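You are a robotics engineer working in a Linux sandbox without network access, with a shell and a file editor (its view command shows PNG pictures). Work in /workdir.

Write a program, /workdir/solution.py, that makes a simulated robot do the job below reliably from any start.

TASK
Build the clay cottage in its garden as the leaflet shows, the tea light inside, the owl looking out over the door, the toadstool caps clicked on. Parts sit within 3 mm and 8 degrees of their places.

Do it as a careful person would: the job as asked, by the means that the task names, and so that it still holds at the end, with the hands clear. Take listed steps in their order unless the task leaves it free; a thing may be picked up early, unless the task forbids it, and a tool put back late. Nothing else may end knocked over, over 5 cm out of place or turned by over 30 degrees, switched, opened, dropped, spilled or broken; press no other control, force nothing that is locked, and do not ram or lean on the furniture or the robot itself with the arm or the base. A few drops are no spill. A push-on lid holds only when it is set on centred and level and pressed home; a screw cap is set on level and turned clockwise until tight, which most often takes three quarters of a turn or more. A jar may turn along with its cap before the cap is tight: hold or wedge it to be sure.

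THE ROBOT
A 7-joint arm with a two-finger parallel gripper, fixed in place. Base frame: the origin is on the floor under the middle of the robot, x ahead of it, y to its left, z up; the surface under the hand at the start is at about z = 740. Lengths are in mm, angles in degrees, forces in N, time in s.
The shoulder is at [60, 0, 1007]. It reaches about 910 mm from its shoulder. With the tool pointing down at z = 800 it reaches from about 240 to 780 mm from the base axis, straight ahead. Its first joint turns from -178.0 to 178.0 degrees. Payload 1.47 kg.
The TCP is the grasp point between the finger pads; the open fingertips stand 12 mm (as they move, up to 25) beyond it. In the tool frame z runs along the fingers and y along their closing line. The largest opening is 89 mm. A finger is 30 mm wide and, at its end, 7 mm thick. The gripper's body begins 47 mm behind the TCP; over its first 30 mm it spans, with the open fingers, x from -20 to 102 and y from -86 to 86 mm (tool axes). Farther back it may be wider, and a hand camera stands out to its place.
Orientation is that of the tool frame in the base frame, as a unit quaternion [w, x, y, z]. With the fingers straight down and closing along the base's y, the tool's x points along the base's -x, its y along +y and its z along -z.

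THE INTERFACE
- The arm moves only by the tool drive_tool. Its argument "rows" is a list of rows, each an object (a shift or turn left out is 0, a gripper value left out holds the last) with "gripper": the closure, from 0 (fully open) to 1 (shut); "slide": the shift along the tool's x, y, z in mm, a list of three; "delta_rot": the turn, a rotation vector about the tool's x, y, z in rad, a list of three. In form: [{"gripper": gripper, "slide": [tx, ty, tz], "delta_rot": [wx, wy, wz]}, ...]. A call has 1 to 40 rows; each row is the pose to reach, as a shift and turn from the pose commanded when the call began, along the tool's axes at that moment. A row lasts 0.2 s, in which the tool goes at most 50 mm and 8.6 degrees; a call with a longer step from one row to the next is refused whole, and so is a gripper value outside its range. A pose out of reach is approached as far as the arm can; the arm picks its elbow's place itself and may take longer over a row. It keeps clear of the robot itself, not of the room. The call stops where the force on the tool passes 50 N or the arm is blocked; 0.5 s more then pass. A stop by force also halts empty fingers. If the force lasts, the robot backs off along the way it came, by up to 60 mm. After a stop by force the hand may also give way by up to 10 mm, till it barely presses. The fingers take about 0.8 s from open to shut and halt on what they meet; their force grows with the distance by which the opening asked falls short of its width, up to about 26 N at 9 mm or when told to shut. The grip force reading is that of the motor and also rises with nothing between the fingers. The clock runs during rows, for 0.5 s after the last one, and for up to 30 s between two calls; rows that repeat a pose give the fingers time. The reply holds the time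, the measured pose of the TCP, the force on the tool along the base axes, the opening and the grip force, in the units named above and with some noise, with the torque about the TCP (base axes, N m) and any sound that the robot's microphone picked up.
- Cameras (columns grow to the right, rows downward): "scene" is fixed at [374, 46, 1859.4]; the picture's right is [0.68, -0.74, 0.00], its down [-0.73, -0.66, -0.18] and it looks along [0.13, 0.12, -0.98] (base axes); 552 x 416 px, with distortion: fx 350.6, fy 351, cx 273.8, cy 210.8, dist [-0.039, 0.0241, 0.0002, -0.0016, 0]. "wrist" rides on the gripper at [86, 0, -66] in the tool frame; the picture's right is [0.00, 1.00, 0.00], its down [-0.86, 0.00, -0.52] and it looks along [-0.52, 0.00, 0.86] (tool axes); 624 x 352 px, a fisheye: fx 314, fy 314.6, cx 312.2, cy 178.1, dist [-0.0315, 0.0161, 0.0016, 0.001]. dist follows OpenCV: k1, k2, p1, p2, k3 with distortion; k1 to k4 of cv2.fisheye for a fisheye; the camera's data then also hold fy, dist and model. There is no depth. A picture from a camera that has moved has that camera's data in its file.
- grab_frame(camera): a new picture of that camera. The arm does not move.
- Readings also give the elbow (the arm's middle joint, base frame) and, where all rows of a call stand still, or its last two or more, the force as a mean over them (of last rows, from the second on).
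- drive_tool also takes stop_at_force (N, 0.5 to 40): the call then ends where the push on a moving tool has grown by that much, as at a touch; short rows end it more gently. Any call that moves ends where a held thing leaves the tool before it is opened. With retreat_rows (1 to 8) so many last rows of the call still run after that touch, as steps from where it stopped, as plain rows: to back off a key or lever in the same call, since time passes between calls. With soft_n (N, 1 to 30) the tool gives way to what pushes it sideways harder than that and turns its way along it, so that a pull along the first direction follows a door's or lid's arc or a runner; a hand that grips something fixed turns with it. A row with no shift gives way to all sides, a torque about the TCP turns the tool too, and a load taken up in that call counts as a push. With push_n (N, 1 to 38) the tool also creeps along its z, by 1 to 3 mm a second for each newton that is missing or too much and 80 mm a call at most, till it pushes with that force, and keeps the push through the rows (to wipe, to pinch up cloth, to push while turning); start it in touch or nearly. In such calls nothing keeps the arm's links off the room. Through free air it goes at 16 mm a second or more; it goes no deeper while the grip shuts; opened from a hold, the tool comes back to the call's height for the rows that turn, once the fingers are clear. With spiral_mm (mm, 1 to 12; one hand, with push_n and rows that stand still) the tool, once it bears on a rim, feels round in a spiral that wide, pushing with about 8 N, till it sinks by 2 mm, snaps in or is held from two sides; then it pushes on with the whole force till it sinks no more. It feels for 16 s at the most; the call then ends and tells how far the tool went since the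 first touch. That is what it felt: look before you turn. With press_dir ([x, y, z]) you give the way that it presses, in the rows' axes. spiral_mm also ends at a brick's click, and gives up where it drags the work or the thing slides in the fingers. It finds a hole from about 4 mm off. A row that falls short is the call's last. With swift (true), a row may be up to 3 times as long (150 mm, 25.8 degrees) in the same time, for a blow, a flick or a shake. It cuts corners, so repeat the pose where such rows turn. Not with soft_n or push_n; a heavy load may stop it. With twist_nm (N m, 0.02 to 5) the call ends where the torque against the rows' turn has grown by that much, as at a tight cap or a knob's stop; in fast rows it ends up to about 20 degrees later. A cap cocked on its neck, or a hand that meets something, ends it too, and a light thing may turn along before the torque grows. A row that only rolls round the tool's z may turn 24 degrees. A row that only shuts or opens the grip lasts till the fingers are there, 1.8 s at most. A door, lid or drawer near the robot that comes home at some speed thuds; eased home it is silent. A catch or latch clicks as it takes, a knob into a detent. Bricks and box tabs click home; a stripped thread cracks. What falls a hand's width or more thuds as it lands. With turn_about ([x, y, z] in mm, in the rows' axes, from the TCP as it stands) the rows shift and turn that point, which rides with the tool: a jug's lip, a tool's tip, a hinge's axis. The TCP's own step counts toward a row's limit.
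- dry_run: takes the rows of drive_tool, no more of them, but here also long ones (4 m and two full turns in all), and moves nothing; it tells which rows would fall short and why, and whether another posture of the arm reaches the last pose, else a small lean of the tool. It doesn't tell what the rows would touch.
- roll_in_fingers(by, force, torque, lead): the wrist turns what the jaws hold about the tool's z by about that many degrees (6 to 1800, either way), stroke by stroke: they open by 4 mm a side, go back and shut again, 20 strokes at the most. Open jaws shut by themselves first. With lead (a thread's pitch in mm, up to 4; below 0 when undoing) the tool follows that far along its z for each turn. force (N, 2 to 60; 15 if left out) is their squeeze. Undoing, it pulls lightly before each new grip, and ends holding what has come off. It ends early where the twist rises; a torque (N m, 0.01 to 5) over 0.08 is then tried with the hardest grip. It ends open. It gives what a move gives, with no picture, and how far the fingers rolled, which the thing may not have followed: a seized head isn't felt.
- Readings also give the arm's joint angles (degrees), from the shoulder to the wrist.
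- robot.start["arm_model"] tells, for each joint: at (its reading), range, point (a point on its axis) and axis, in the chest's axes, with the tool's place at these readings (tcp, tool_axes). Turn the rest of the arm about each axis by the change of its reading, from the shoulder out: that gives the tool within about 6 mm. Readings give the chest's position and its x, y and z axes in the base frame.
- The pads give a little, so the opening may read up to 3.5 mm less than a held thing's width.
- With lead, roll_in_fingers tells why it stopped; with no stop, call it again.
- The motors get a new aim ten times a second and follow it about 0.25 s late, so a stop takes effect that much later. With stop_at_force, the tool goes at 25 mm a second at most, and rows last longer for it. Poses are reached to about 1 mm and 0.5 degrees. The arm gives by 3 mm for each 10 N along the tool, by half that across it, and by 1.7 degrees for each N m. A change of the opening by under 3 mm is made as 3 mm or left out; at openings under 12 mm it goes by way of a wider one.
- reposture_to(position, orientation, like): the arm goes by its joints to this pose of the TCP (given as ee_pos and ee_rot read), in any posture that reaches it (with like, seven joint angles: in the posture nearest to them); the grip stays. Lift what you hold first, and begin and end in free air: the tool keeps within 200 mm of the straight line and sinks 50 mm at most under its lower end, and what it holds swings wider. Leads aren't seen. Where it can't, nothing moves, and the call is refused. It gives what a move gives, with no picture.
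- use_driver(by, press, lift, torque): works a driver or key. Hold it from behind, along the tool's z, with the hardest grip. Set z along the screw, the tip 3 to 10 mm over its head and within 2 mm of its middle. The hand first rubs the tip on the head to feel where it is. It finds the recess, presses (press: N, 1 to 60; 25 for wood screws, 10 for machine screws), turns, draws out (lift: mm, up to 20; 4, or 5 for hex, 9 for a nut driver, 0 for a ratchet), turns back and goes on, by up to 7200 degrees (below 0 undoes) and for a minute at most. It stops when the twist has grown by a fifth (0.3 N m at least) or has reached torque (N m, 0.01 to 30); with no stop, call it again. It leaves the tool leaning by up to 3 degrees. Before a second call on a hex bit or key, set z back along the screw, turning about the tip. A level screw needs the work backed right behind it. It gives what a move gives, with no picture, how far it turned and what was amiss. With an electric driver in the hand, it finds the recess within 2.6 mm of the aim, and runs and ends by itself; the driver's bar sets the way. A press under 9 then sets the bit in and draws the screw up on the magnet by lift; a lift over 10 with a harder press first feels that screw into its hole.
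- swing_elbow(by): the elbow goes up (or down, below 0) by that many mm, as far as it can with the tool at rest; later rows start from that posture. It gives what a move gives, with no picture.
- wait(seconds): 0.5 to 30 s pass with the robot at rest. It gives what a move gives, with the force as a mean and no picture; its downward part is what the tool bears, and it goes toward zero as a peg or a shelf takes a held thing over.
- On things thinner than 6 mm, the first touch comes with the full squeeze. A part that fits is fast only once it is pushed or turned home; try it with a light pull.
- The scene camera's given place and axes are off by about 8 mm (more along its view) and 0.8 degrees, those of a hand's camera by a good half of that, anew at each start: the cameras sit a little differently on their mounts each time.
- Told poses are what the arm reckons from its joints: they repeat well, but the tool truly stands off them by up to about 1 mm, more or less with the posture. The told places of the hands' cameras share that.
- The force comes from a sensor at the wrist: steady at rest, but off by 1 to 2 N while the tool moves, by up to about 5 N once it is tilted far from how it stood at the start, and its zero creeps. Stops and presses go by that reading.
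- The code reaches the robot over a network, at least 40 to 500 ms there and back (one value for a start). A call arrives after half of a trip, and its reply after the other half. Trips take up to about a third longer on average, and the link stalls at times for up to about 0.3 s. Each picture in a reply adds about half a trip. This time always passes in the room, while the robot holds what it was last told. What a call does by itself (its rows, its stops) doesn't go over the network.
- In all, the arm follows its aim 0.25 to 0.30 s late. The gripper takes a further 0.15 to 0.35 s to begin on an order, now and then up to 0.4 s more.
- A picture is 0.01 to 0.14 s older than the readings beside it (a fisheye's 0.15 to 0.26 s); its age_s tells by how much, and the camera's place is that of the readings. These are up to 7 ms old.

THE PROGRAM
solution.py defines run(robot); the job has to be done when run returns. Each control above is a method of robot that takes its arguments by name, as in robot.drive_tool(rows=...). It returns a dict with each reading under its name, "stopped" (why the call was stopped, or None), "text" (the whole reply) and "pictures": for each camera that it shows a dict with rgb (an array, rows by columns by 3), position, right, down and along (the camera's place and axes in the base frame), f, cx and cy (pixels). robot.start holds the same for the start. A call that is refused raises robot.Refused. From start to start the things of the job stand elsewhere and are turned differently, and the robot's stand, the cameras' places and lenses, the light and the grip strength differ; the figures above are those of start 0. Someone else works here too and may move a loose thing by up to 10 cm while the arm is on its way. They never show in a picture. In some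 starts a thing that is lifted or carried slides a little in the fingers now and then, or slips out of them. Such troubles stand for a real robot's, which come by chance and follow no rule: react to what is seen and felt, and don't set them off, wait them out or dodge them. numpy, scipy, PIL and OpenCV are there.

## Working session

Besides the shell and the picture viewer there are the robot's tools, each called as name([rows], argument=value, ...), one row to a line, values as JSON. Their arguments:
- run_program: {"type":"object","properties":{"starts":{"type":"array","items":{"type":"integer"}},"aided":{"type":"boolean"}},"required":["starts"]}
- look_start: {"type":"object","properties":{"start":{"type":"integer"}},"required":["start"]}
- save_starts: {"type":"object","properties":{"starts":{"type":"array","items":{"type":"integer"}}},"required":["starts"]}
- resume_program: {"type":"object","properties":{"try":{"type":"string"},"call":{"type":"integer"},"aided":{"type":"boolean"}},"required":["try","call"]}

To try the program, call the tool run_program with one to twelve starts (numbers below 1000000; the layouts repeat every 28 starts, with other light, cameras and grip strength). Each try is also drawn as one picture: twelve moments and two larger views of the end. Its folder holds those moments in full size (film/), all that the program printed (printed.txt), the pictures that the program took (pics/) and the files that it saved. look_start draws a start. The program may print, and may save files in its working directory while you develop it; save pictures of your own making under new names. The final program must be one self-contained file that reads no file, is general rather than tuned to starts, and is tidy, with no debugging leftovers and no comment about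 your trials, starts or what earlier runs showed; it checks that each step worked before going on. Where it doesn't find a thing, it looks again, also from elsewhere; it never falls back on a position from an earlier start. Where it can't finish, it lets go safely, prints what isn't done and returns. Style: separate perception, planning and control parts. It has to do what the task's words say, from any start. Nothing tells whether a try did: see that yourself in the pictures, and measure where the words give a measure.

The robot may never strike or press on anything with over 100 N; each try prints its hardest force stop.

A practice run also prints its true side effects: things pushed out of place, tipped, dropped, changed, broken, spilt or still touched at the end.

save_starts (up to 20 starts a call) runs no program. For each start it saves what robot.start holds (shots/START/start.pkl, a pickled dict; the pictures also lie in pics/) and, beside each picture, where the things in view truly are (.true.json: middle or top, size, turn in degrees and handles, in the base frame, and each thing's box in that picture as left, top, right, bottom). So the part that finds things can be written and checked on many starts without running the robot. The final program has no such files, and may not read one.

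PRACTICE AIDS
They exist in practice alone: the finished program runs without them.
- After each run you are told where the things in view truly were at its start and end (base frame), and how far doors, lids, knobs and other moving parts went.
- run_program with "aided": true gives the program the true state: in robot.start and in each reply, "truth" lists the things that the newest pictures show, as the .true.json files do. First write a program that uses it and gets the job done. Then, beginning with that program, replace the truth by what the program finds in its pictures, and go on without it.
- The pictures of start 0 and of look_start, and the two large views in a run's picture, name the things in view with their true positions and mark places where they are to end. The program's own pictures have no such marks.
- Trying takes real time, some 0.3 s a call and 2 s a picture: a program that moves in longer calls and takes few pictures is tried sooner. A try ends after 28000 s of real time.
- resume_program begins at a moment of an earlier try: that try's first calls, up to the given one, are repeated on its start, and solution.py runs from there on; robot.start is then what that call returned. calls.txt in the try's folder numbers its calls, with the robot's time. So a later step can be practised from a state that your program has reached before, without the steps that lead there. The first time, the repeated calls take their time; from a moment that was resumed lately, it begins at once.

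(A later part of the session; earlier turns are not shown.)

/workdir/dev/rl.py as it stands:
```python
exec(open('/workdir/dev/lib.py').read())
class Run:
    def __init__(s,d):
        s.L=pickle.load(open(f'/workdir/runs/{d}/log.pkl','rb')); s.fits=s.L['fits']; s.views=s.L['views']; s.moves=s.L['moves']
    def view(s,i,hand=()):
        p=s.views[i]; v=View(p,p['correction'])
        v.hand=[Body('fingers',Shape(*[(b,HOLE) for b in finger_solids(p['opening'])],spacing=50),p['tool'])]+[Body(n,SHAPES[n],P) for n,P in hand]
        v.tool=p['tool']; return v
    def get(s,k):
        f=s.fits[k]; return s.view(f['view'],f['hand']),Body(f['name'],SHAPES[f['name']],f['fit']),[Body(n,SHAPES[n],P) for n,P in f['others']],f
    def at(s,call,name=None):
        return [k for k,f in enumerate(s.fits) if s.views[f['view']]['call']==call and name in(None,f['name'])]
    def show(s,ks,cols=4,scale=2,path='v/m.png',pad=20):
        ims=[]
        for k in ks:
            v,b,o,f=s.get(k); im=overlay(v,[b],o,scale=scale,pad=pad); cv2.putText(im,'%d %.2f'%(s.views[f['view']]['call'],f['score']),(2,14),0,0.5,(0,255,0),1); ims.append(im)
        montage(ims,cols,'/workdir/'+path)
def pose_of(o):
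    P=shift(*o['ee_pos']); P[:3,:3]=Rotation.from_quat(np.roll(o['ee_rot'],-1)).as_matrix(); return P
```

resume_program(try="031_start159", call=309, aided=true)

```text
start 159: the program ran to its end; ended at 1181 s after 122 calls; force stops 0; side effects: none; picture: runs/055_start159/film.png
truly, at the start (base frame, mm): garden plate middle [450.0, 243.0, 780.0], turned 156.0 degrees; electric tea light middle [865.0, 114.0, 758.0], turned 43.0 degrees; cottage door middle [266.0, 357.0, 773.0], turned -42.0 degrees; doorway gable middle [372.0, 475.0, 802.0], turned -42.0 degrees; cottage side wall middle [301.0, 396.0, 782.0], turned -42.0 degrees; window gable middle [406.0, 514.0, 802.0], turned -42.0 degrees; cottage side wall middle [335.0, 434.0, 782.0], turned -42.0 degrees; cottage roof middle [734.0, 127.0, 783.0], turned -43.0 degrees; chimney middle [577.0, 75.0, 759.0], turned 71.0 degrees; chimney pot middle [786.0, 39.0, 748.0], turned 180.0 degrees; little owl middle [692.0, 41.0, 759.0], turned -125.0 degrees; large fir tier middle [226.0, 481.0, 750.0], turned -147.0 degrees; medium fir tier middle [529.0, 431.0, 750.0], turned 119.0 degrees; small fir tier middle [407.0, 594.0, 757.0], turned 126.0 degrees; picket fence middle [622.0, 25.0, 759.0], turned 8.0 degrees; picket fence middle [661.0, -120.0, 759.0], turned -79.0 degrees
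truly, at the end (base frame, mm): garden plate middle [450.0, 243.0, 780.0], turned 156.0 degrees; window gable middle [462.0, 168.0, 800.0], turned -24.0 degrees; cottage roof middle [479.0, 204.0, 841.0], turned -24.0 degrees; chimney middle [464.0, 172.0, 894.0], turned 156.0 degrees; chimney pot middle [465.0, 172.0, 913.0], turned -163.0 degrees; little owl middle [494.0, 237.0, 894.0], turned 156.0 degrees; large fir tier middle [368.0, 234.0, 780.0], turned -97.0 degrees; medium fir tier middle [367.0, 235.0, 800.0], turned -167.0 degrees; small fir tier middle [407.0, 594.0, 757.0], turned 126.0 degrees; picket fence middle [622.0, 25.0, 759.0], turned 8.0 degrees; picket fence middle [661.0, -120.0, 759.0], turned -79.0 degrees; toadstool cap middle [615.0, 444.0, 749.0], turned 65.0 degrees; toadstool cap middle [701.0, 286.0, 749.0], turned -54.0 degrees; slab holder middle [335.0, 434.0, 747.0], turned -41.0 degrees
medium tier: the arm was stopped (stopped in row 6: the held thing left the tool; the commanded pose is now the measured one)
```

```bash
cd /workdir && cat runs/055_start159/notes.txt | cut -c1-220
```

```text
[23] HARNESS 115 [303.01 570.39 811.74]
[26]   fit medium tier [ 0.84  0.13 -0.01 -0.    0.    0.  ] 0.65 173
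[29]   fit medium tier [ 0.02  0.17  0.11 -0.   -0.    0.  ] 0.55 168
[31] gripped 44.0 44 [-0.28  0.06 -0.37  0.15 -0.05 -0.02]
[39] LEFT [('medium fir tier', [222.0, 576.0, 750.0], 0, 161.0)]
[62] stock plate 0.86
[62] stock rack 0.78
[62] TOPPLED medium tier 0.0 [293.93 570.39 807.51] 115
[62] stock small tier 0.82
[62] stock fence 0.62
[62] stock fence 0.63
[62] stock cap 0.76
[62] stock cap 0.77
[62] medium tier [0.86, 0.44, 0.44, 0.41, 0.4, 0.34] [222.36 576.76]
[62] == medium tier 1.1 w 44 lean 0 tip 0  [1.1]
[65]   fit medium tier [ 0.48  0.48 -0.    0.   -0.   -0.  ] 0.99 165
[68]   fit medium tier [ 0.2  -0.24  0.04 -0.   -0.   -0.  ] 0.84 165
[70] gripped 44.0 44 [ 0.51  0.18 -0.13  0.17 -0.02 -0.15]
[72] TROUBLE the arm was stopped (stopped in row 6: the held thing left the tool; the commanded pose is now the measured one)
[96] stock plate 0.82
[96] stock rack 0.83
[96] TOPPLED medium tier 0.0 [293.93 570.39 807.51] 115
[96] TOPPLED medium tier 0.0 [222.66 575.62 750.15] 0
[96] stock small tier 0.78
[96] stock fence 0.71
[96] stock fence 0.7
[96] stock cap 0.76
[96] stock cap 0.78
[96] medium tier [0.87, 0.44, 0.35, 0.34, 0.27, 0.27] [222.96 575.4 ]
[96] == medium tier 1.2 w 44 lean 0 tip 0  [1.2]
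[99]   fit medium tier [ 0.92  0.2   0.01 -0.   -0.    0.  ] 0.97 165
[102]   fit medium tier [-0.02  0.06 -0.02 -0.   -0.    0.  ] 0.88 165
[104] gripped 43.7 44 [ 0.51 -0.18 -0.25 -0.16  0.02 -0.12]
[109]   fit plate [-0.26  0.23 -0.05  0.   -0.    0.05] 0.91 395
[109] probe [0. 0. 0.]
[110] HOVER [('medium fir tier', [367.0, 235.0, 848.0], 0, -167.0)]
[110]    believed [366.43 234.61 848.15] 0.2 43.7
[113] lower 3.0 [-0.24  0.42  0.19  0.14  0.13 -0.23] 
[116] LEFT [('medium fir tier', [367.0, 235.0, 800.0], 0, -167.0)]
[119]   fit plate [-0.15 -0.12 -0.07  0.   -0.   -0.01] 0.94 763
[119]   fit medium tier [-0.17 -0.23 -0.    0.   -0.   -0.  ] 0.51 141
[122] cpu 50 s
```

```bash
cd /workdir && (echo "NAME='small tier';TILT=110"; cat dev/j_tier.py) > /tmp/j1.py; python3 dev/restore.py 031_start159 331 /tmp/j1.py && python3 -c "import ast;ast.parse(open('solution.py').read());print('ok')"
```

```text
ok
```

resume_program(try="031_start159", call=331, aided=true)

```text
start 159: the program ran to its end; ended at 1202 s after 119 calls; force stops 0; side effects: none; picture: runs/056_start159/film.png
truly, at the start (base frame, mm): garden plate middle [450.0, 243.0, 780.0], turned 156.0 degrees; electric tea light middle [865.0, 114.0, 758.0], turned 43.0 degrees; cottage door middle [266.0, 357.0, 773.0], turned -42.0 degrees; doorway gable middle [372.0, 475.0, 802.0], turned -42.0 degrees; cottage side wall middle [301.0, 396.0, 782.0], turned -42.0 degrees; window gable middle [406.0, 514.0, 802.0], turned -42.0 degrees; cottage side wall middle [335.0, 434.0, 782.0], turned -42.0 degrees; cottage roof middle [734.0, 127.0, 783.0], turned -43.0 degrees; chimney middle [577.0, 75.0, 759.0], turned 71.0 degrees; chimney pot middle [786.0, 39.0, 748.0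], turned 180.0 degrees; little owl middle [692.0, 41.0, 759.0], turned -125.0 degrees; large fir tier middle [226.0, 481.0, 750.0], turned -147.0 degrees; medium fir tier middle [529.0, 431.0, 750.0], turned 119.0 degrees; small fir tier middle [407.0, 594.0, 757.0], turned 126.0 degrees; picket fence middle [622.0, 25.0, 759.0], turned 8.0 degrees; picket fence middle [661.0, -120.0, 759.0], turned -79.0 degrees
truly, at the end (base frame, mm): garden plate middle [450.0, 243.0, 780.0], turned 156.0 degrees; window gable middle [462.0, 168.0, 800.0], turned -24.0 degrees; cottage roof middle [479.0, 204.0, 841.0], turned -24.0 degrees; chimney middle [464.0, 172.0, 894.0], turned 156.0 degrees; chimney pot middle [465.0, 172.0, 913.0], turned -163.0 degrees; little owl middle [494.0, 237.0, 894.0], turned 156.0 degrees; large fir tier middle [368.0, 234.0, 780.0], turned -97.0 degrees; medium fir tier middle [367.0, 235.0, 800.0], turned 108.0 degrees; small fir tier middle [368.0, 235.0, 827.0], turned 5.0 degrees; picket fence middle [622.0, 25.0, 759.0], turned 8.0 degrees; picket fence middle [661.0, -120.0, 759.0], turned -79.0 degrees; toadstool cap middle [615.0, 444.0, 749.0], turned 65.0 degrees; toadstool cap middle [701.0, 286.0, 749.0], turned -54.0 degrees; slab holder middle [335.0, 434.0, 747.0], turned -41.0 degrees
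```

```bash
cd /workdir && cat runs/056_start159/notes.txt | cut -c1-220
```

```text
[23] HARNESS 110 [302.71 570.52 790.46]
[26]   fit small tier [ 1.43 -0.32 -0.02 -0.   -0.    0.  ] 0.88 122
[29]   fit small tier [ 0.01  0.02 -0.02 -0.   -0.    0.  ] 0.88 120
[31] gripped 31.4 32 [-0.63  0.32  0.28 -0.17 -0.04 -0.1 ]
[39] LEFT [('small fir tier', [260.0, 568.0, 750.0], 122, -55.0)]
[62] stock plate 0.87
[62] stock rack 0.8
[62] TOPPLED small tier 0.82 [260.91 569.04 749.83] 122
[70] measure small tier 0.8 [ 0.15 -0.21 -0.56 -0.09 -1.08  4.36]
[70] stock fence 0.65
[70] stock fence 0.65
[70] stock cap 0.76
[70] stock cap 0.74
[70] == small tier 0.8 w 32 lean 100 tip 0 STAGING [None, 0.8]
[78] measure small tier 0.83 [-0.14 -0.07 -0.2   0.14  0.52 -1.93]
[81]   fit small tier [ 0.46 -0.08  0.05  0.    0.   -0.  ] 0.89 114
[83] gripped 31.1 32 [-0.3  -0.39 -0.37 -0.15 -0.   -0.11]
[88] HOVER [('small fir tier', [309.0, 583.0, 781.0], 39, 6.0)]
[88]    believed [309.12 582.57 781.3 ] 38.5 31.1
[90] lower 3.0 [ 0.39  0.09 -0.22  0.   -0.01  0.3 ] 
[93] LEFT [('small fir tier', [303.0, 572.0, 757.0], 0, 13.0)]
[93] == small tier 1.4 w 32 lean 3 tip 0  [1.4]
[96]   fit small tier [-1.39  0.09  0.   -0.   -0.   -0.  ] 0.84 96
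[99]   fit small tier [-0.    0.15 -0.07 -0.   -0.    0.  ] 0.87 123
[101] gripped 31.1 32 [ 0.05  0.08 -0.35  0.02 -0.03 -0.16]
[106]   fit plate [-0.25  0.19  0.02  0.   -0.    0.07] 0.82 374
[106] probe [0. 0. 0.]
[107] HOVER [('small fir tier', [367.0, 235.0, 853.0], 0, 5.0)]
[107]    believed [366.98 234.85 855.2 ] 0.2 30.7
[109] lower 3.0 [ 0.11  0.13 10.12 -0.11  0.13 -0.14] 
[110] lower 9.0 [ 0.32  0.03  2.32 -0.11  0.13 -0.14] 
[113] LEFT [('small fir tier', [368.0, 235.0, 827.0], 0, 5.0)]
[116]   fit plate [ 0.22  0.16 -0.   -0.    0.    0.01] 0.94 238
[116]   fit small tier [-0.22 -0.09 -0.    0.   -0.    0.  ] 0.5 84
[119] cpu 17 s
```

```bash
cd /workdir && rm -rf /tmp/src_ctx10 && cp -r src /tmp/src_ctx10 && cat dev/final.py && python3 dev/final.py && wc solution.py && grep -n "note(\|truth\|open(" solution.py; cat src/d_search.py
```

```text
"""Builds the final solution.py: the sources without the development notes."""
import ast,glob
s=''.join(open(f).read() for f in sorted(glob.glob('/workdir/src/*.py')))
L=s.split('\n'); drop=set()
for n in ast.walk(ast.parse(s)):
    if isinstance(n,ast.Expr) and isinstance(n.value,ast.Call) and getattr(n.value.func,'id','')=='note':
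        drop|=set(range(n.lineno-1,n.end_lineno))
out='\n'.join(l for i,l in enumerate(L) if i not in drop)
import re
out=re.sub(r'\n+(# =+\n# [A-Z])',r'\n\n\n\1',out)
tree=ast.parse(out); assert 'note(' not in out
open('/workdir/solution.py','w').write(out)
words=re.findall(r'[A-Za-z_]\w*',out)
import collections; cnt=collections.Counter(words); defs=set()
for n in ast.walk(tree):
    if isinstance(n,(ast.FunctionDef,ast.ClassDef)): defs.add(n.name)
    if isinstance(n,ast.Name) and isinstance(n.ctx,ast.Store): defs.add(n.id)
    if isinstance(n,ast.Attribute) and isinstance(n.ctx,ast.Store): defs.add(n.attr)
    if isinstance(n,ast.arg): defs.add(n.arg)
print('once only:',[d for d in defs if cnt[d]<2])
for f in ast.walk(tree):
    if isinstance(f,ast.FunctionDef):
        st={n.id for n in ast.walk(f) if isinstance(n,ast.Name) and isinstance(n.ctx,ast.Store)}|{a.arg for a in f.args.args}
        ld={n.id for n in ast.walk(f) if isinstance(n,ast.Name) and isinstance(n.ctx,ast.Load)}
        if st-ld-{'_','self'}: print('unused in',f.name,st-ld-{'_','self'})
print(len(out.split('\n')),'lines; long:',[(i+1,len(l)) for i,l in enumerate(out.split('\n')) if len(l)>120])
once only: ['run', '__len__']
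2053 lines; long: []
 2052 11561 98477 solution.py

# ======================================================================================
# Perception: finding things by their colours and outlines.
# ======================================================================================

TONE_AXES = np.array([[1 / 3, 1, 0], [1 / 3, -1, -1], [1 / 3, 0, 1]], np.float32)
ON_TABLE = (20, 20, 0.3, 0.1, 0.1, 20)


def tone_of(rgb):
    """Brightness and two colour ratios, as logarithms."""
    return np.log(np.asarray(rgb, np.float32) + 8) @ TONE_AXES


def likeness(deviation, darker, brighter, hue):
    light = deviation[..., 0] / np.where(deviation[..., 0] < 0, darker, brighter)
    return np.exp(-0.5 * (light ** 2 + (deviation[..., 1:] ** 2).sum(-1) / hue ** 2))


def table_tone(views, plate):
    """The tone of the table around the plate."""
    around = np.mgrid[-190:191:8, -160:161:8, 0:1].reshape(3, -1).T
    around = apply(plate.pose, around[plate.shape.distance(around) > 15])
    tones = []
    for view in views:
        pixels = view.project(around)
        tones.append(tone_of(sample(view.rgb.astype(np.float32), pixels[None])[0])[view.shows(pixels)])
    return np.median(np.vstack(tones), 0)


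class ColourMap:
    """Which pixels of a view show bare table, and which show a colour of the kit."""

    COLOURS_KEPT = 6

    def __init__(self, view, table):
        self.view = view
        tones = tone_of(cv2.GaussianBlur(view.rgb.astype(np.float32), (0, 0), 0.6)) - table
        weight = likeness(tones, 0.25, 0.2, 0.06)[..., None].astype(np.float32)
        spread = cv2.blur(cv2.blur(np.dstack([tones * weight, weight]), (41, 41)), (41, 41))
        self.tones = tones - spread[..., :3] / (spread[..., 3:] + 0.02)
        self.table = likeness(self.tones, 0.4, 0.11, 0.045)
        self.bare = self.table / (self.table + 0.05)
        self.shares = {}

    def share(self, colour):
        """For each pixel, the chance that it shows this colour."""
        if colour not in self.shares:
            self.shares = dict(list(self.shares.items())[1 - self.COLOURS_KEPT:])
            tone = tone_of(colour) - tone_of(TABLE_COLOUR)
            alike = likeness(self.tones - tone, 0.5, 0.3, 0.05 + 0.17 * np.hypot(*tone[1:]))
            self.shares[colour] = (alike / (alike + self.table + 0.05)).astype(np.float32)
        return self.shares[colour]

    def spots(self, body, others, most):
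        """Poses for a body that bring it onto the patches of its main colour that the other bodies don't explain."""
        view = self.view
        colour, anchor, size = main_colour(body)
        sigma = np.clip(0.25 * size * view.focal[0] / (view.eye[2] - anchor[2]), 1.5, 25)
        share = cv2.GaussianBlur(self.share(colour), (0, 0), sigma)
        surround = cv2.GaussianBlur(self.bare, (0, 0), 2.5 * sigma + 3)
        rows, columns = np.nonzero((share == ndimage.maximum_filter(share, int(4 * sigma))) & (share > 0.2))
        if not len(rows):
            return []
        pixels = np.c_[columns, rows]
        rays = view.rays(pixels)
        points = view.eye + rays * (anchor[2] - view.eye[2]) / np.minimum(rays[:, 2:], -0.1)
        owner = view.cast(rays, others)[2]
        unexplained = [k < 0 or k < len(others) and main_colour(others[k])[0] != colour for k in owner]
        merit = share[rows, columns] * (0.1 + surround[rows, columns]) * view.shows(pixels) * unexplained
        merit *= np.hypot(*(points - SHOULDER)[:, :2].T) < 1200
        return [shift(*points[k] - anchor) @ body.pose for k in np.argsort(-merit)[:most] if merit[k] > 0.03]

    def match(self, body, others, slide=0):
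        """How well a body's colours match, with none of them around it, after the best shift of up to slide pixels."""
        view = self.view
        corners = view.project(apply(body.pose, body.shape.corners))
        low, high = corners.min(0), corners.max(0)
        stride = max(1, int(np.sqrt(np.prod(high - low + 8)) / 32))
        first, last = (low - 5 * stride).astype(int), (high + 5 * stride).astype(int)
        grid = np.mgrid[first[0]:last[0] + 1:stride, first[1]:last[1] + 1:stride].transpose(1, 2, 0)
        pixels = grid.reshape(-1, 2)
        rays = view.rays(pixels)
        reach, face = body.shape.cast(apply(inverse(body.pose), view.eye), rays @ body.pose[:3, :3])
        depth = view.cast(rays, others)[0]
        covered, shown = np.isfinite(reach), view.shows(pixels, 0)
        gap = ndimage.distance_transform_edt(~covered.reshape(grid.shape[:2])).ravel()
        inside, around = covered & (reach < depth) & shown, (gap > 1.2) & (gap < 4.5) & np.isinf(depth) & shown
        if inside.sum() < max(0.4 * covered.sum(), 8):
            return None, np.zeros(3)
        steps = np.arange(-3, 4) * slide / 3 if slide else [0]
        moves = np.array(list(itertools.product(steps, steps)))

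        def total(image, chosen):
            return sample(image, pixels[chosen] + moves[:, None]).sum(1) if chosen.any() else 0

        colours = body.shape.colours[face]
        filled = sum(total(self.share(tuple(colour)), inside & (colours == colour).all(1))
                     for colour in np.unique(colours[inside], axis=0)) / inside.sum()
        count = around.sum() + 1
        score = (filled * (1 - total(self.share(main_colour(body)[0]), around) / count) ** 2
                 * (0.25 + 0.75 * (total(self.bare, around) + 1) / count))
        here, there = view.rays(view.project(body.middle) + [(0, 0), moves[score.argmax()]])
        return score.max(), (body.middle - view.eye)[2] * (there / there[2] - here / here[2])


def main_colour(body):
    """The colour that most of a body shows from above, the middle of that area, and its width."""
    colour, middle, width = top_view(body.shape, tuple(body.pose[2, :3].round(1)))
    return colour, apply(body.pose, middle), width


@functools.lru_cache
def top_view(shape, up):
    across = np.linalg.svd([up])[2][1:]
    steps = np.linspace(-shape.radius, shape.radius, 60)
    eye = shape.middle + 1e5 * np.array(up)
    rays = unit(shape.middle + np.array(list(itertools.product(steps, steps))) @ across - eye)
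    reach, face = shape.cast(eye, rays)
    seen = np.isfinite(reach)
    colours, kind, counts = np.unique(shape.colours[face[seen]], axis=0, return_inverse=True, return_counts=True)
    points = (eye + rays[seen] * reach[seen, None])[kind.ravel() == counts.argmax()]
    return tuple(colours[counts.argmax()]), points.mean(0), np.sqrt(counts.max()) * (steps[1] - steps[0])


@dataclass
class Sighting:
    body: Body
    score: float


def search(thing, maps, others, most=4):
    """The likeliest places of a body that stands on the table, best first."""
    start, guesses = thing.at(on_table(0, 0)), []
    turns = range(0, SYMMETRY[thing.name], 15 if thing.shape.radius > 30 else 30)
    for colour_map in maps:
        view = colour_map.view
        for pose in colour_map.spots(start, others, most):
            anchor = main_colour(start.at(pose))[1]
            slide = 3 + 0.12 * thing.shape.radius * view.focal[0] / np.linalg.norm(anchor - view.eye)
            best = Sighting(None, 0.0)
            for angle in turns:
                body = start.at(shift(*anchor) @ turn(z=angle) @ shift(*-anchor) @ pose)
                score, move = colour_map.match(body, others, slide)
                if score and score > best.score:
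                    best = Sighting(body.at(shift(*move) @ body.pose), score)
            if best.score > 0.12:
                guesses.append(best)
    return distinct([confirm(guess.body, maps, others) for guess in distinct(guesses)[:most + 2]])


def distinct(sightings):
    """The sightings, best first, without those that lie on a better one."""
    kept = []
    for sighting in sorted(sightings, key=lambda sighting: -sighting.score):
        middle = sighting.body.middle
        if all(np.linalg.norm(middle - other.body.middle) > 0.7 * other.body.shape.radius for other in kept):
            kept.append(sighting)
    return kept


def nearest(body, maps, count):
    return sorted(maps, key=lambda m: np.linalg.norm(m.view.eye - body.middle))[:count]


def showing(body, maps, others):
    """The nearest few of the maps whose views have a body in sight."""
    return nearest(body, [m for m in maps if m.match(body, others)[0] is not None], 3)


def confirm(body, maps, others):
    """Fits a guess to the nearest views of it, and scores it by edges and by colours."""
    seeing = showing(body, maps, others)
    if not seeing:
        return Sighting(body, 0.0)
    symmetry = SYMMETRY[body.name]
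    about = body.shape.middle * (1, 1, 0)
    turns = range(0, 360, 180 if body.shape.radius > 40 else 30) if symmetry == 360 else [0]
    fits = [fit_body([m.view for m in seeing], body.at(body.pose @ shift(*about) @ turn(z=angle) @ shift(*-about)),
                     others, ON_TABLE, (6, 6, 0, 0, 0, 0 if symmetry == ROUND else 10)) for angle in turns]
    fit = max(fits, key=lambda fit: fit.score)
    body = body.at(fit.pose)
    colours = np.mean([m.match(body, others, 1)[0] or 0.0 for m in seeing])
    return Sighting(body, np.sqrt(fit.score * colours))


def table_plan(maps, image_of, points):
    """The mean, over the views that show them, of the maps' values at a table of points."""
    total, count = np.zeros(points.shape[:-1], np.float32), np.zeros(points.shape[:-1], np.float32)
    for colour_map in maps:
        pixels = colour_map.view.project(points)
        shown = colour_map.view.shows(pixels)
        total += shown * sample(image_of(colour_map), pixels)
        count += shown
    return total / np.maximum(count, 1)


def search_leaflet(maps, others):
    """The leaflet's foot is a straight border of its own length between paper and bare table."""
    pitch, half = 8, SHAPES["leaflet"].high[0]
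    cells = np.mgrid[-500:1300:pitch, -1000:1200:pitch, TABLE_Z:TABLE_Z + 1].transpose(1, 2, 3, 0)[:, :, 0]
    around = np.mgrid[-32:33, -32:33, 0:1].transpose(1, 2, 3, 0)[:, :, 0] * pitch
    paper, bare = table_plan(maps, lambda m: m.share(PAPER), cells), table_plan(maps, lambda m: m.bare, cells)
    strips = [(paper, -half, half, 0, 80), (1 - bare, -half, 40 - half, 0, 40), (1 - bare, half - 40, half, 0, 40),
              (bare, -half, half, -24, 0), (bare, -half - 40, -half, 0, 24), (bare, half, half + 40, 0, 24)]
    guesses = []
    for yaw in range(0, 360, 4):
        x, y, _ = apply(turn(z=-yaw), around).transpose(2, 0, 1)
        score = 1.0
        for image, left, right, front, back in strips:
            kernel = ((x > left) & (x < right) & (y > front) & (y < back)).astype(np.float32)
            score = score * cv2.filter2D(image, -1, kernel / kernel.sum(), borderType=cv2.BORDER_CONSTANT)
        x, y, _ = cells.reshape(-1, 3)[score.argmax()]
        guesses.append(Sighting(Body("leaflet", SHAPES["leaflet"], on_table(x, y, yaw)), score.max()))
    sightings = []
    for guess in distinct(guesses)[:3]:
        fit = fit_body([m.view for m in maps], guess.body, others, ON_TABLE, (24, 10, 0, 0, 0, 4))
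        sightings.append(Sighting(guess.body.at(fit.pose), fit.score * min(1.0, 5 * guess.score)))
    return distinct(sightings)


class Silhouette:
    """How well poses of a body cover the patches of its colour that the other bodies don't explain."""

    STRIDE, EVEN = 3, 0.35

    def __init__(self, thing, maps, others):
        corners, colour = thing.shape.solids[0]
        hull = ConvexHull(corners)
        self.points = surface(corners, thing.shape.radius / 6)
        self.normals = hull.equations[(self.points @ hull.equations[:, :3].T + hull.equations[:, 3]).argmax(1), :3]
        self.evidence = []
        for colour_map in maps:
            view = colour_map.view
            share = cv2.blur(colour_map.share(colour), (self.STRIDE, self.STRIDE))[::self.STRIDE, ::self.STRIDE]
            pixels = np.mgrid[:share.shape[0], :share.shape[1]][::-1].reshape(2, -1).T * self.STRIDE
            owner = view.cast(view.rays(pixels), others)[2]
            alike = [np.abs(tone_of(body.shape.solids[0][1]) - tone_of(colour)).max() < 0.15 for body in others]
            telling = view.shows(pixels) & ~np.array(alike + [True] * len(view.hand) + [False])[owner]
            self.evidence.append((view, (share - self.EVEN) * telling.reshape(share.shape).astype(np.float32)))

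    def scores(self, poses):
        points = self.points @ poses[:, :3, :3].transpose(0, 2, 1) + poses[:, None, :3, 3]
        normals = self.normals @ poses[:, :3, :3].transpose(0, 2, 1)
        total = np.zeros(len(poses))
        for view, evidence in self.evidence:
            facing = np.maximum((unit(view.eye - points) * normals).sum(-1), 0)
            total += (facing * sample(evidence, view.project(points) / self.STRIDE)).mean(1)
        return total - np.maximum(TABLE_Z - points[..., 2].min(1), 0) / 100


def climb(silhouette, body, spread, random, count=300):
    """Draws a swarm of poses about a body, and draws it anew about its best members until it has gathered."""
    about = shift(*body.shape.middle)
    mean, cover = np.zeros(6), np.diag(np.square(spread))
    for _ in range(16):
        deltas = random.multivariate_normal(mean, cover, count)
        steps = np.tile(np.eye(4), (count, 1, 1))
        steps[:, :3, 3], steps[:, :3, :3] = deltas[:, :3], Rotation.from_rotvec(deltas[:, 3:], degrees=True).as_matrix()
        poses = body.pose @ about @ steps @ inverse(about)
        scores = silhouette.scores(poses)
        best = deltas[np.argsort(-scores)[:count // 8]]
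        mean, cover = best.mean(0), 0.3 * cover + 0.7 * np.cov(best.T)
    return Sighting(body.at(poses[scores.argmax()]), scores.max())


def search_toppled(thing, maps, others):
    """The likeliest pose of a slab that has tipped over either way from about where it stood."""
    maps = nearest(thing, maps, 4)
    silhouette, random = Silhouette(thing, maps, others), np.random.default_rng(0)
    guesses = [climb(silhouette, thing.at(thing.pose @ shift(z=8) @ turn(x=angle)), (20, 15, 20, 15, 15, 10), random)
               for angle in range(-90, 91, 30)]
    views, about = [colour_map.view for colour_map in maps], shift(z=thing.shape.middle[2])
    flips = [about @ turn(y=over) @ turn(z=around) @ inverse(about) for over in (0, 180) for around in (0, 180)]
    fits = [fit_freely(thing.at(guess.body.pose @ flip), views, others)
            for guess in sorted(guesses, key=lambda guess: -guess.score)[:3] for flip in flips]
    return max(fits + [fit_in_slot(thing, views, others)],
               key=lambda fit: fit.score * (not intrudes(thing.at(fit.pose), others)))


def search_tumbled(thing, maps, others):
    """The likeliest pose of a tier that has tumbled to anywhere on the table; it scores nothing if it is upright."""
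    upright = max([sighting.score for sighting in search(thing, maps, others)], default=0)
    fits = [Fit(thing.pose, 0.0, 0)]
    for rest in map(thing.shape.resting, RESTS[thing.name]):
        shape = Shape(*[(apply(rest, points), colour) for points, colour in thing.shape.solids])
        fits += [Fit(sighting.body.pose @ rest, sighting.score, 0)
                 for sighting in search(Body("tumbled tier", shape, rest), maps, others, 2) if sighting.score > upright]
    return max(fits, key=lambda fit: fit.score)


def fit_in_slot(body, views, others):
    """A slab in the rack has the play to slide along its slot, and to lean either way."""
    upright = shift(*body.pose[:3, 3]) @ turn(z=yaw_of(body.pose))
    return max((fit_body(views, body.at(upright @ turn(x=angle)), others, (10, 1, 0.5, 3, 0.3, 1), (16, 0, 0, 0, 0, 0))
                for angle in (0, -7, 7)), key=lambda fit: fit.score)


def intrudes(body, others):
    """Whether a body takes up much of the room of another one."""
    core = apply(body.pose, body.shape.middle + 0.6 * (body.shape.points[::8] - body.shape.middle))
    return any(np.mean(other.distance(core) < 0) > 0.3 for other in others)


def fit_freely(body, views, others):
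    fit = fit_body(views, body, others, (10, 10, 10, 8, 8, 8), (4, 4, 4, 0, 0, 0))
    return fit_body(views, body.at(fit.pose), others, (5, 5, 5, 4, 4, 4))
```

```bash
cd /workdir && cp solution.py /tmp/final_v2.py && md5sum solution.py
```

```text
f7cc73797e1121874e80884f3b0d957b  solution.py
```

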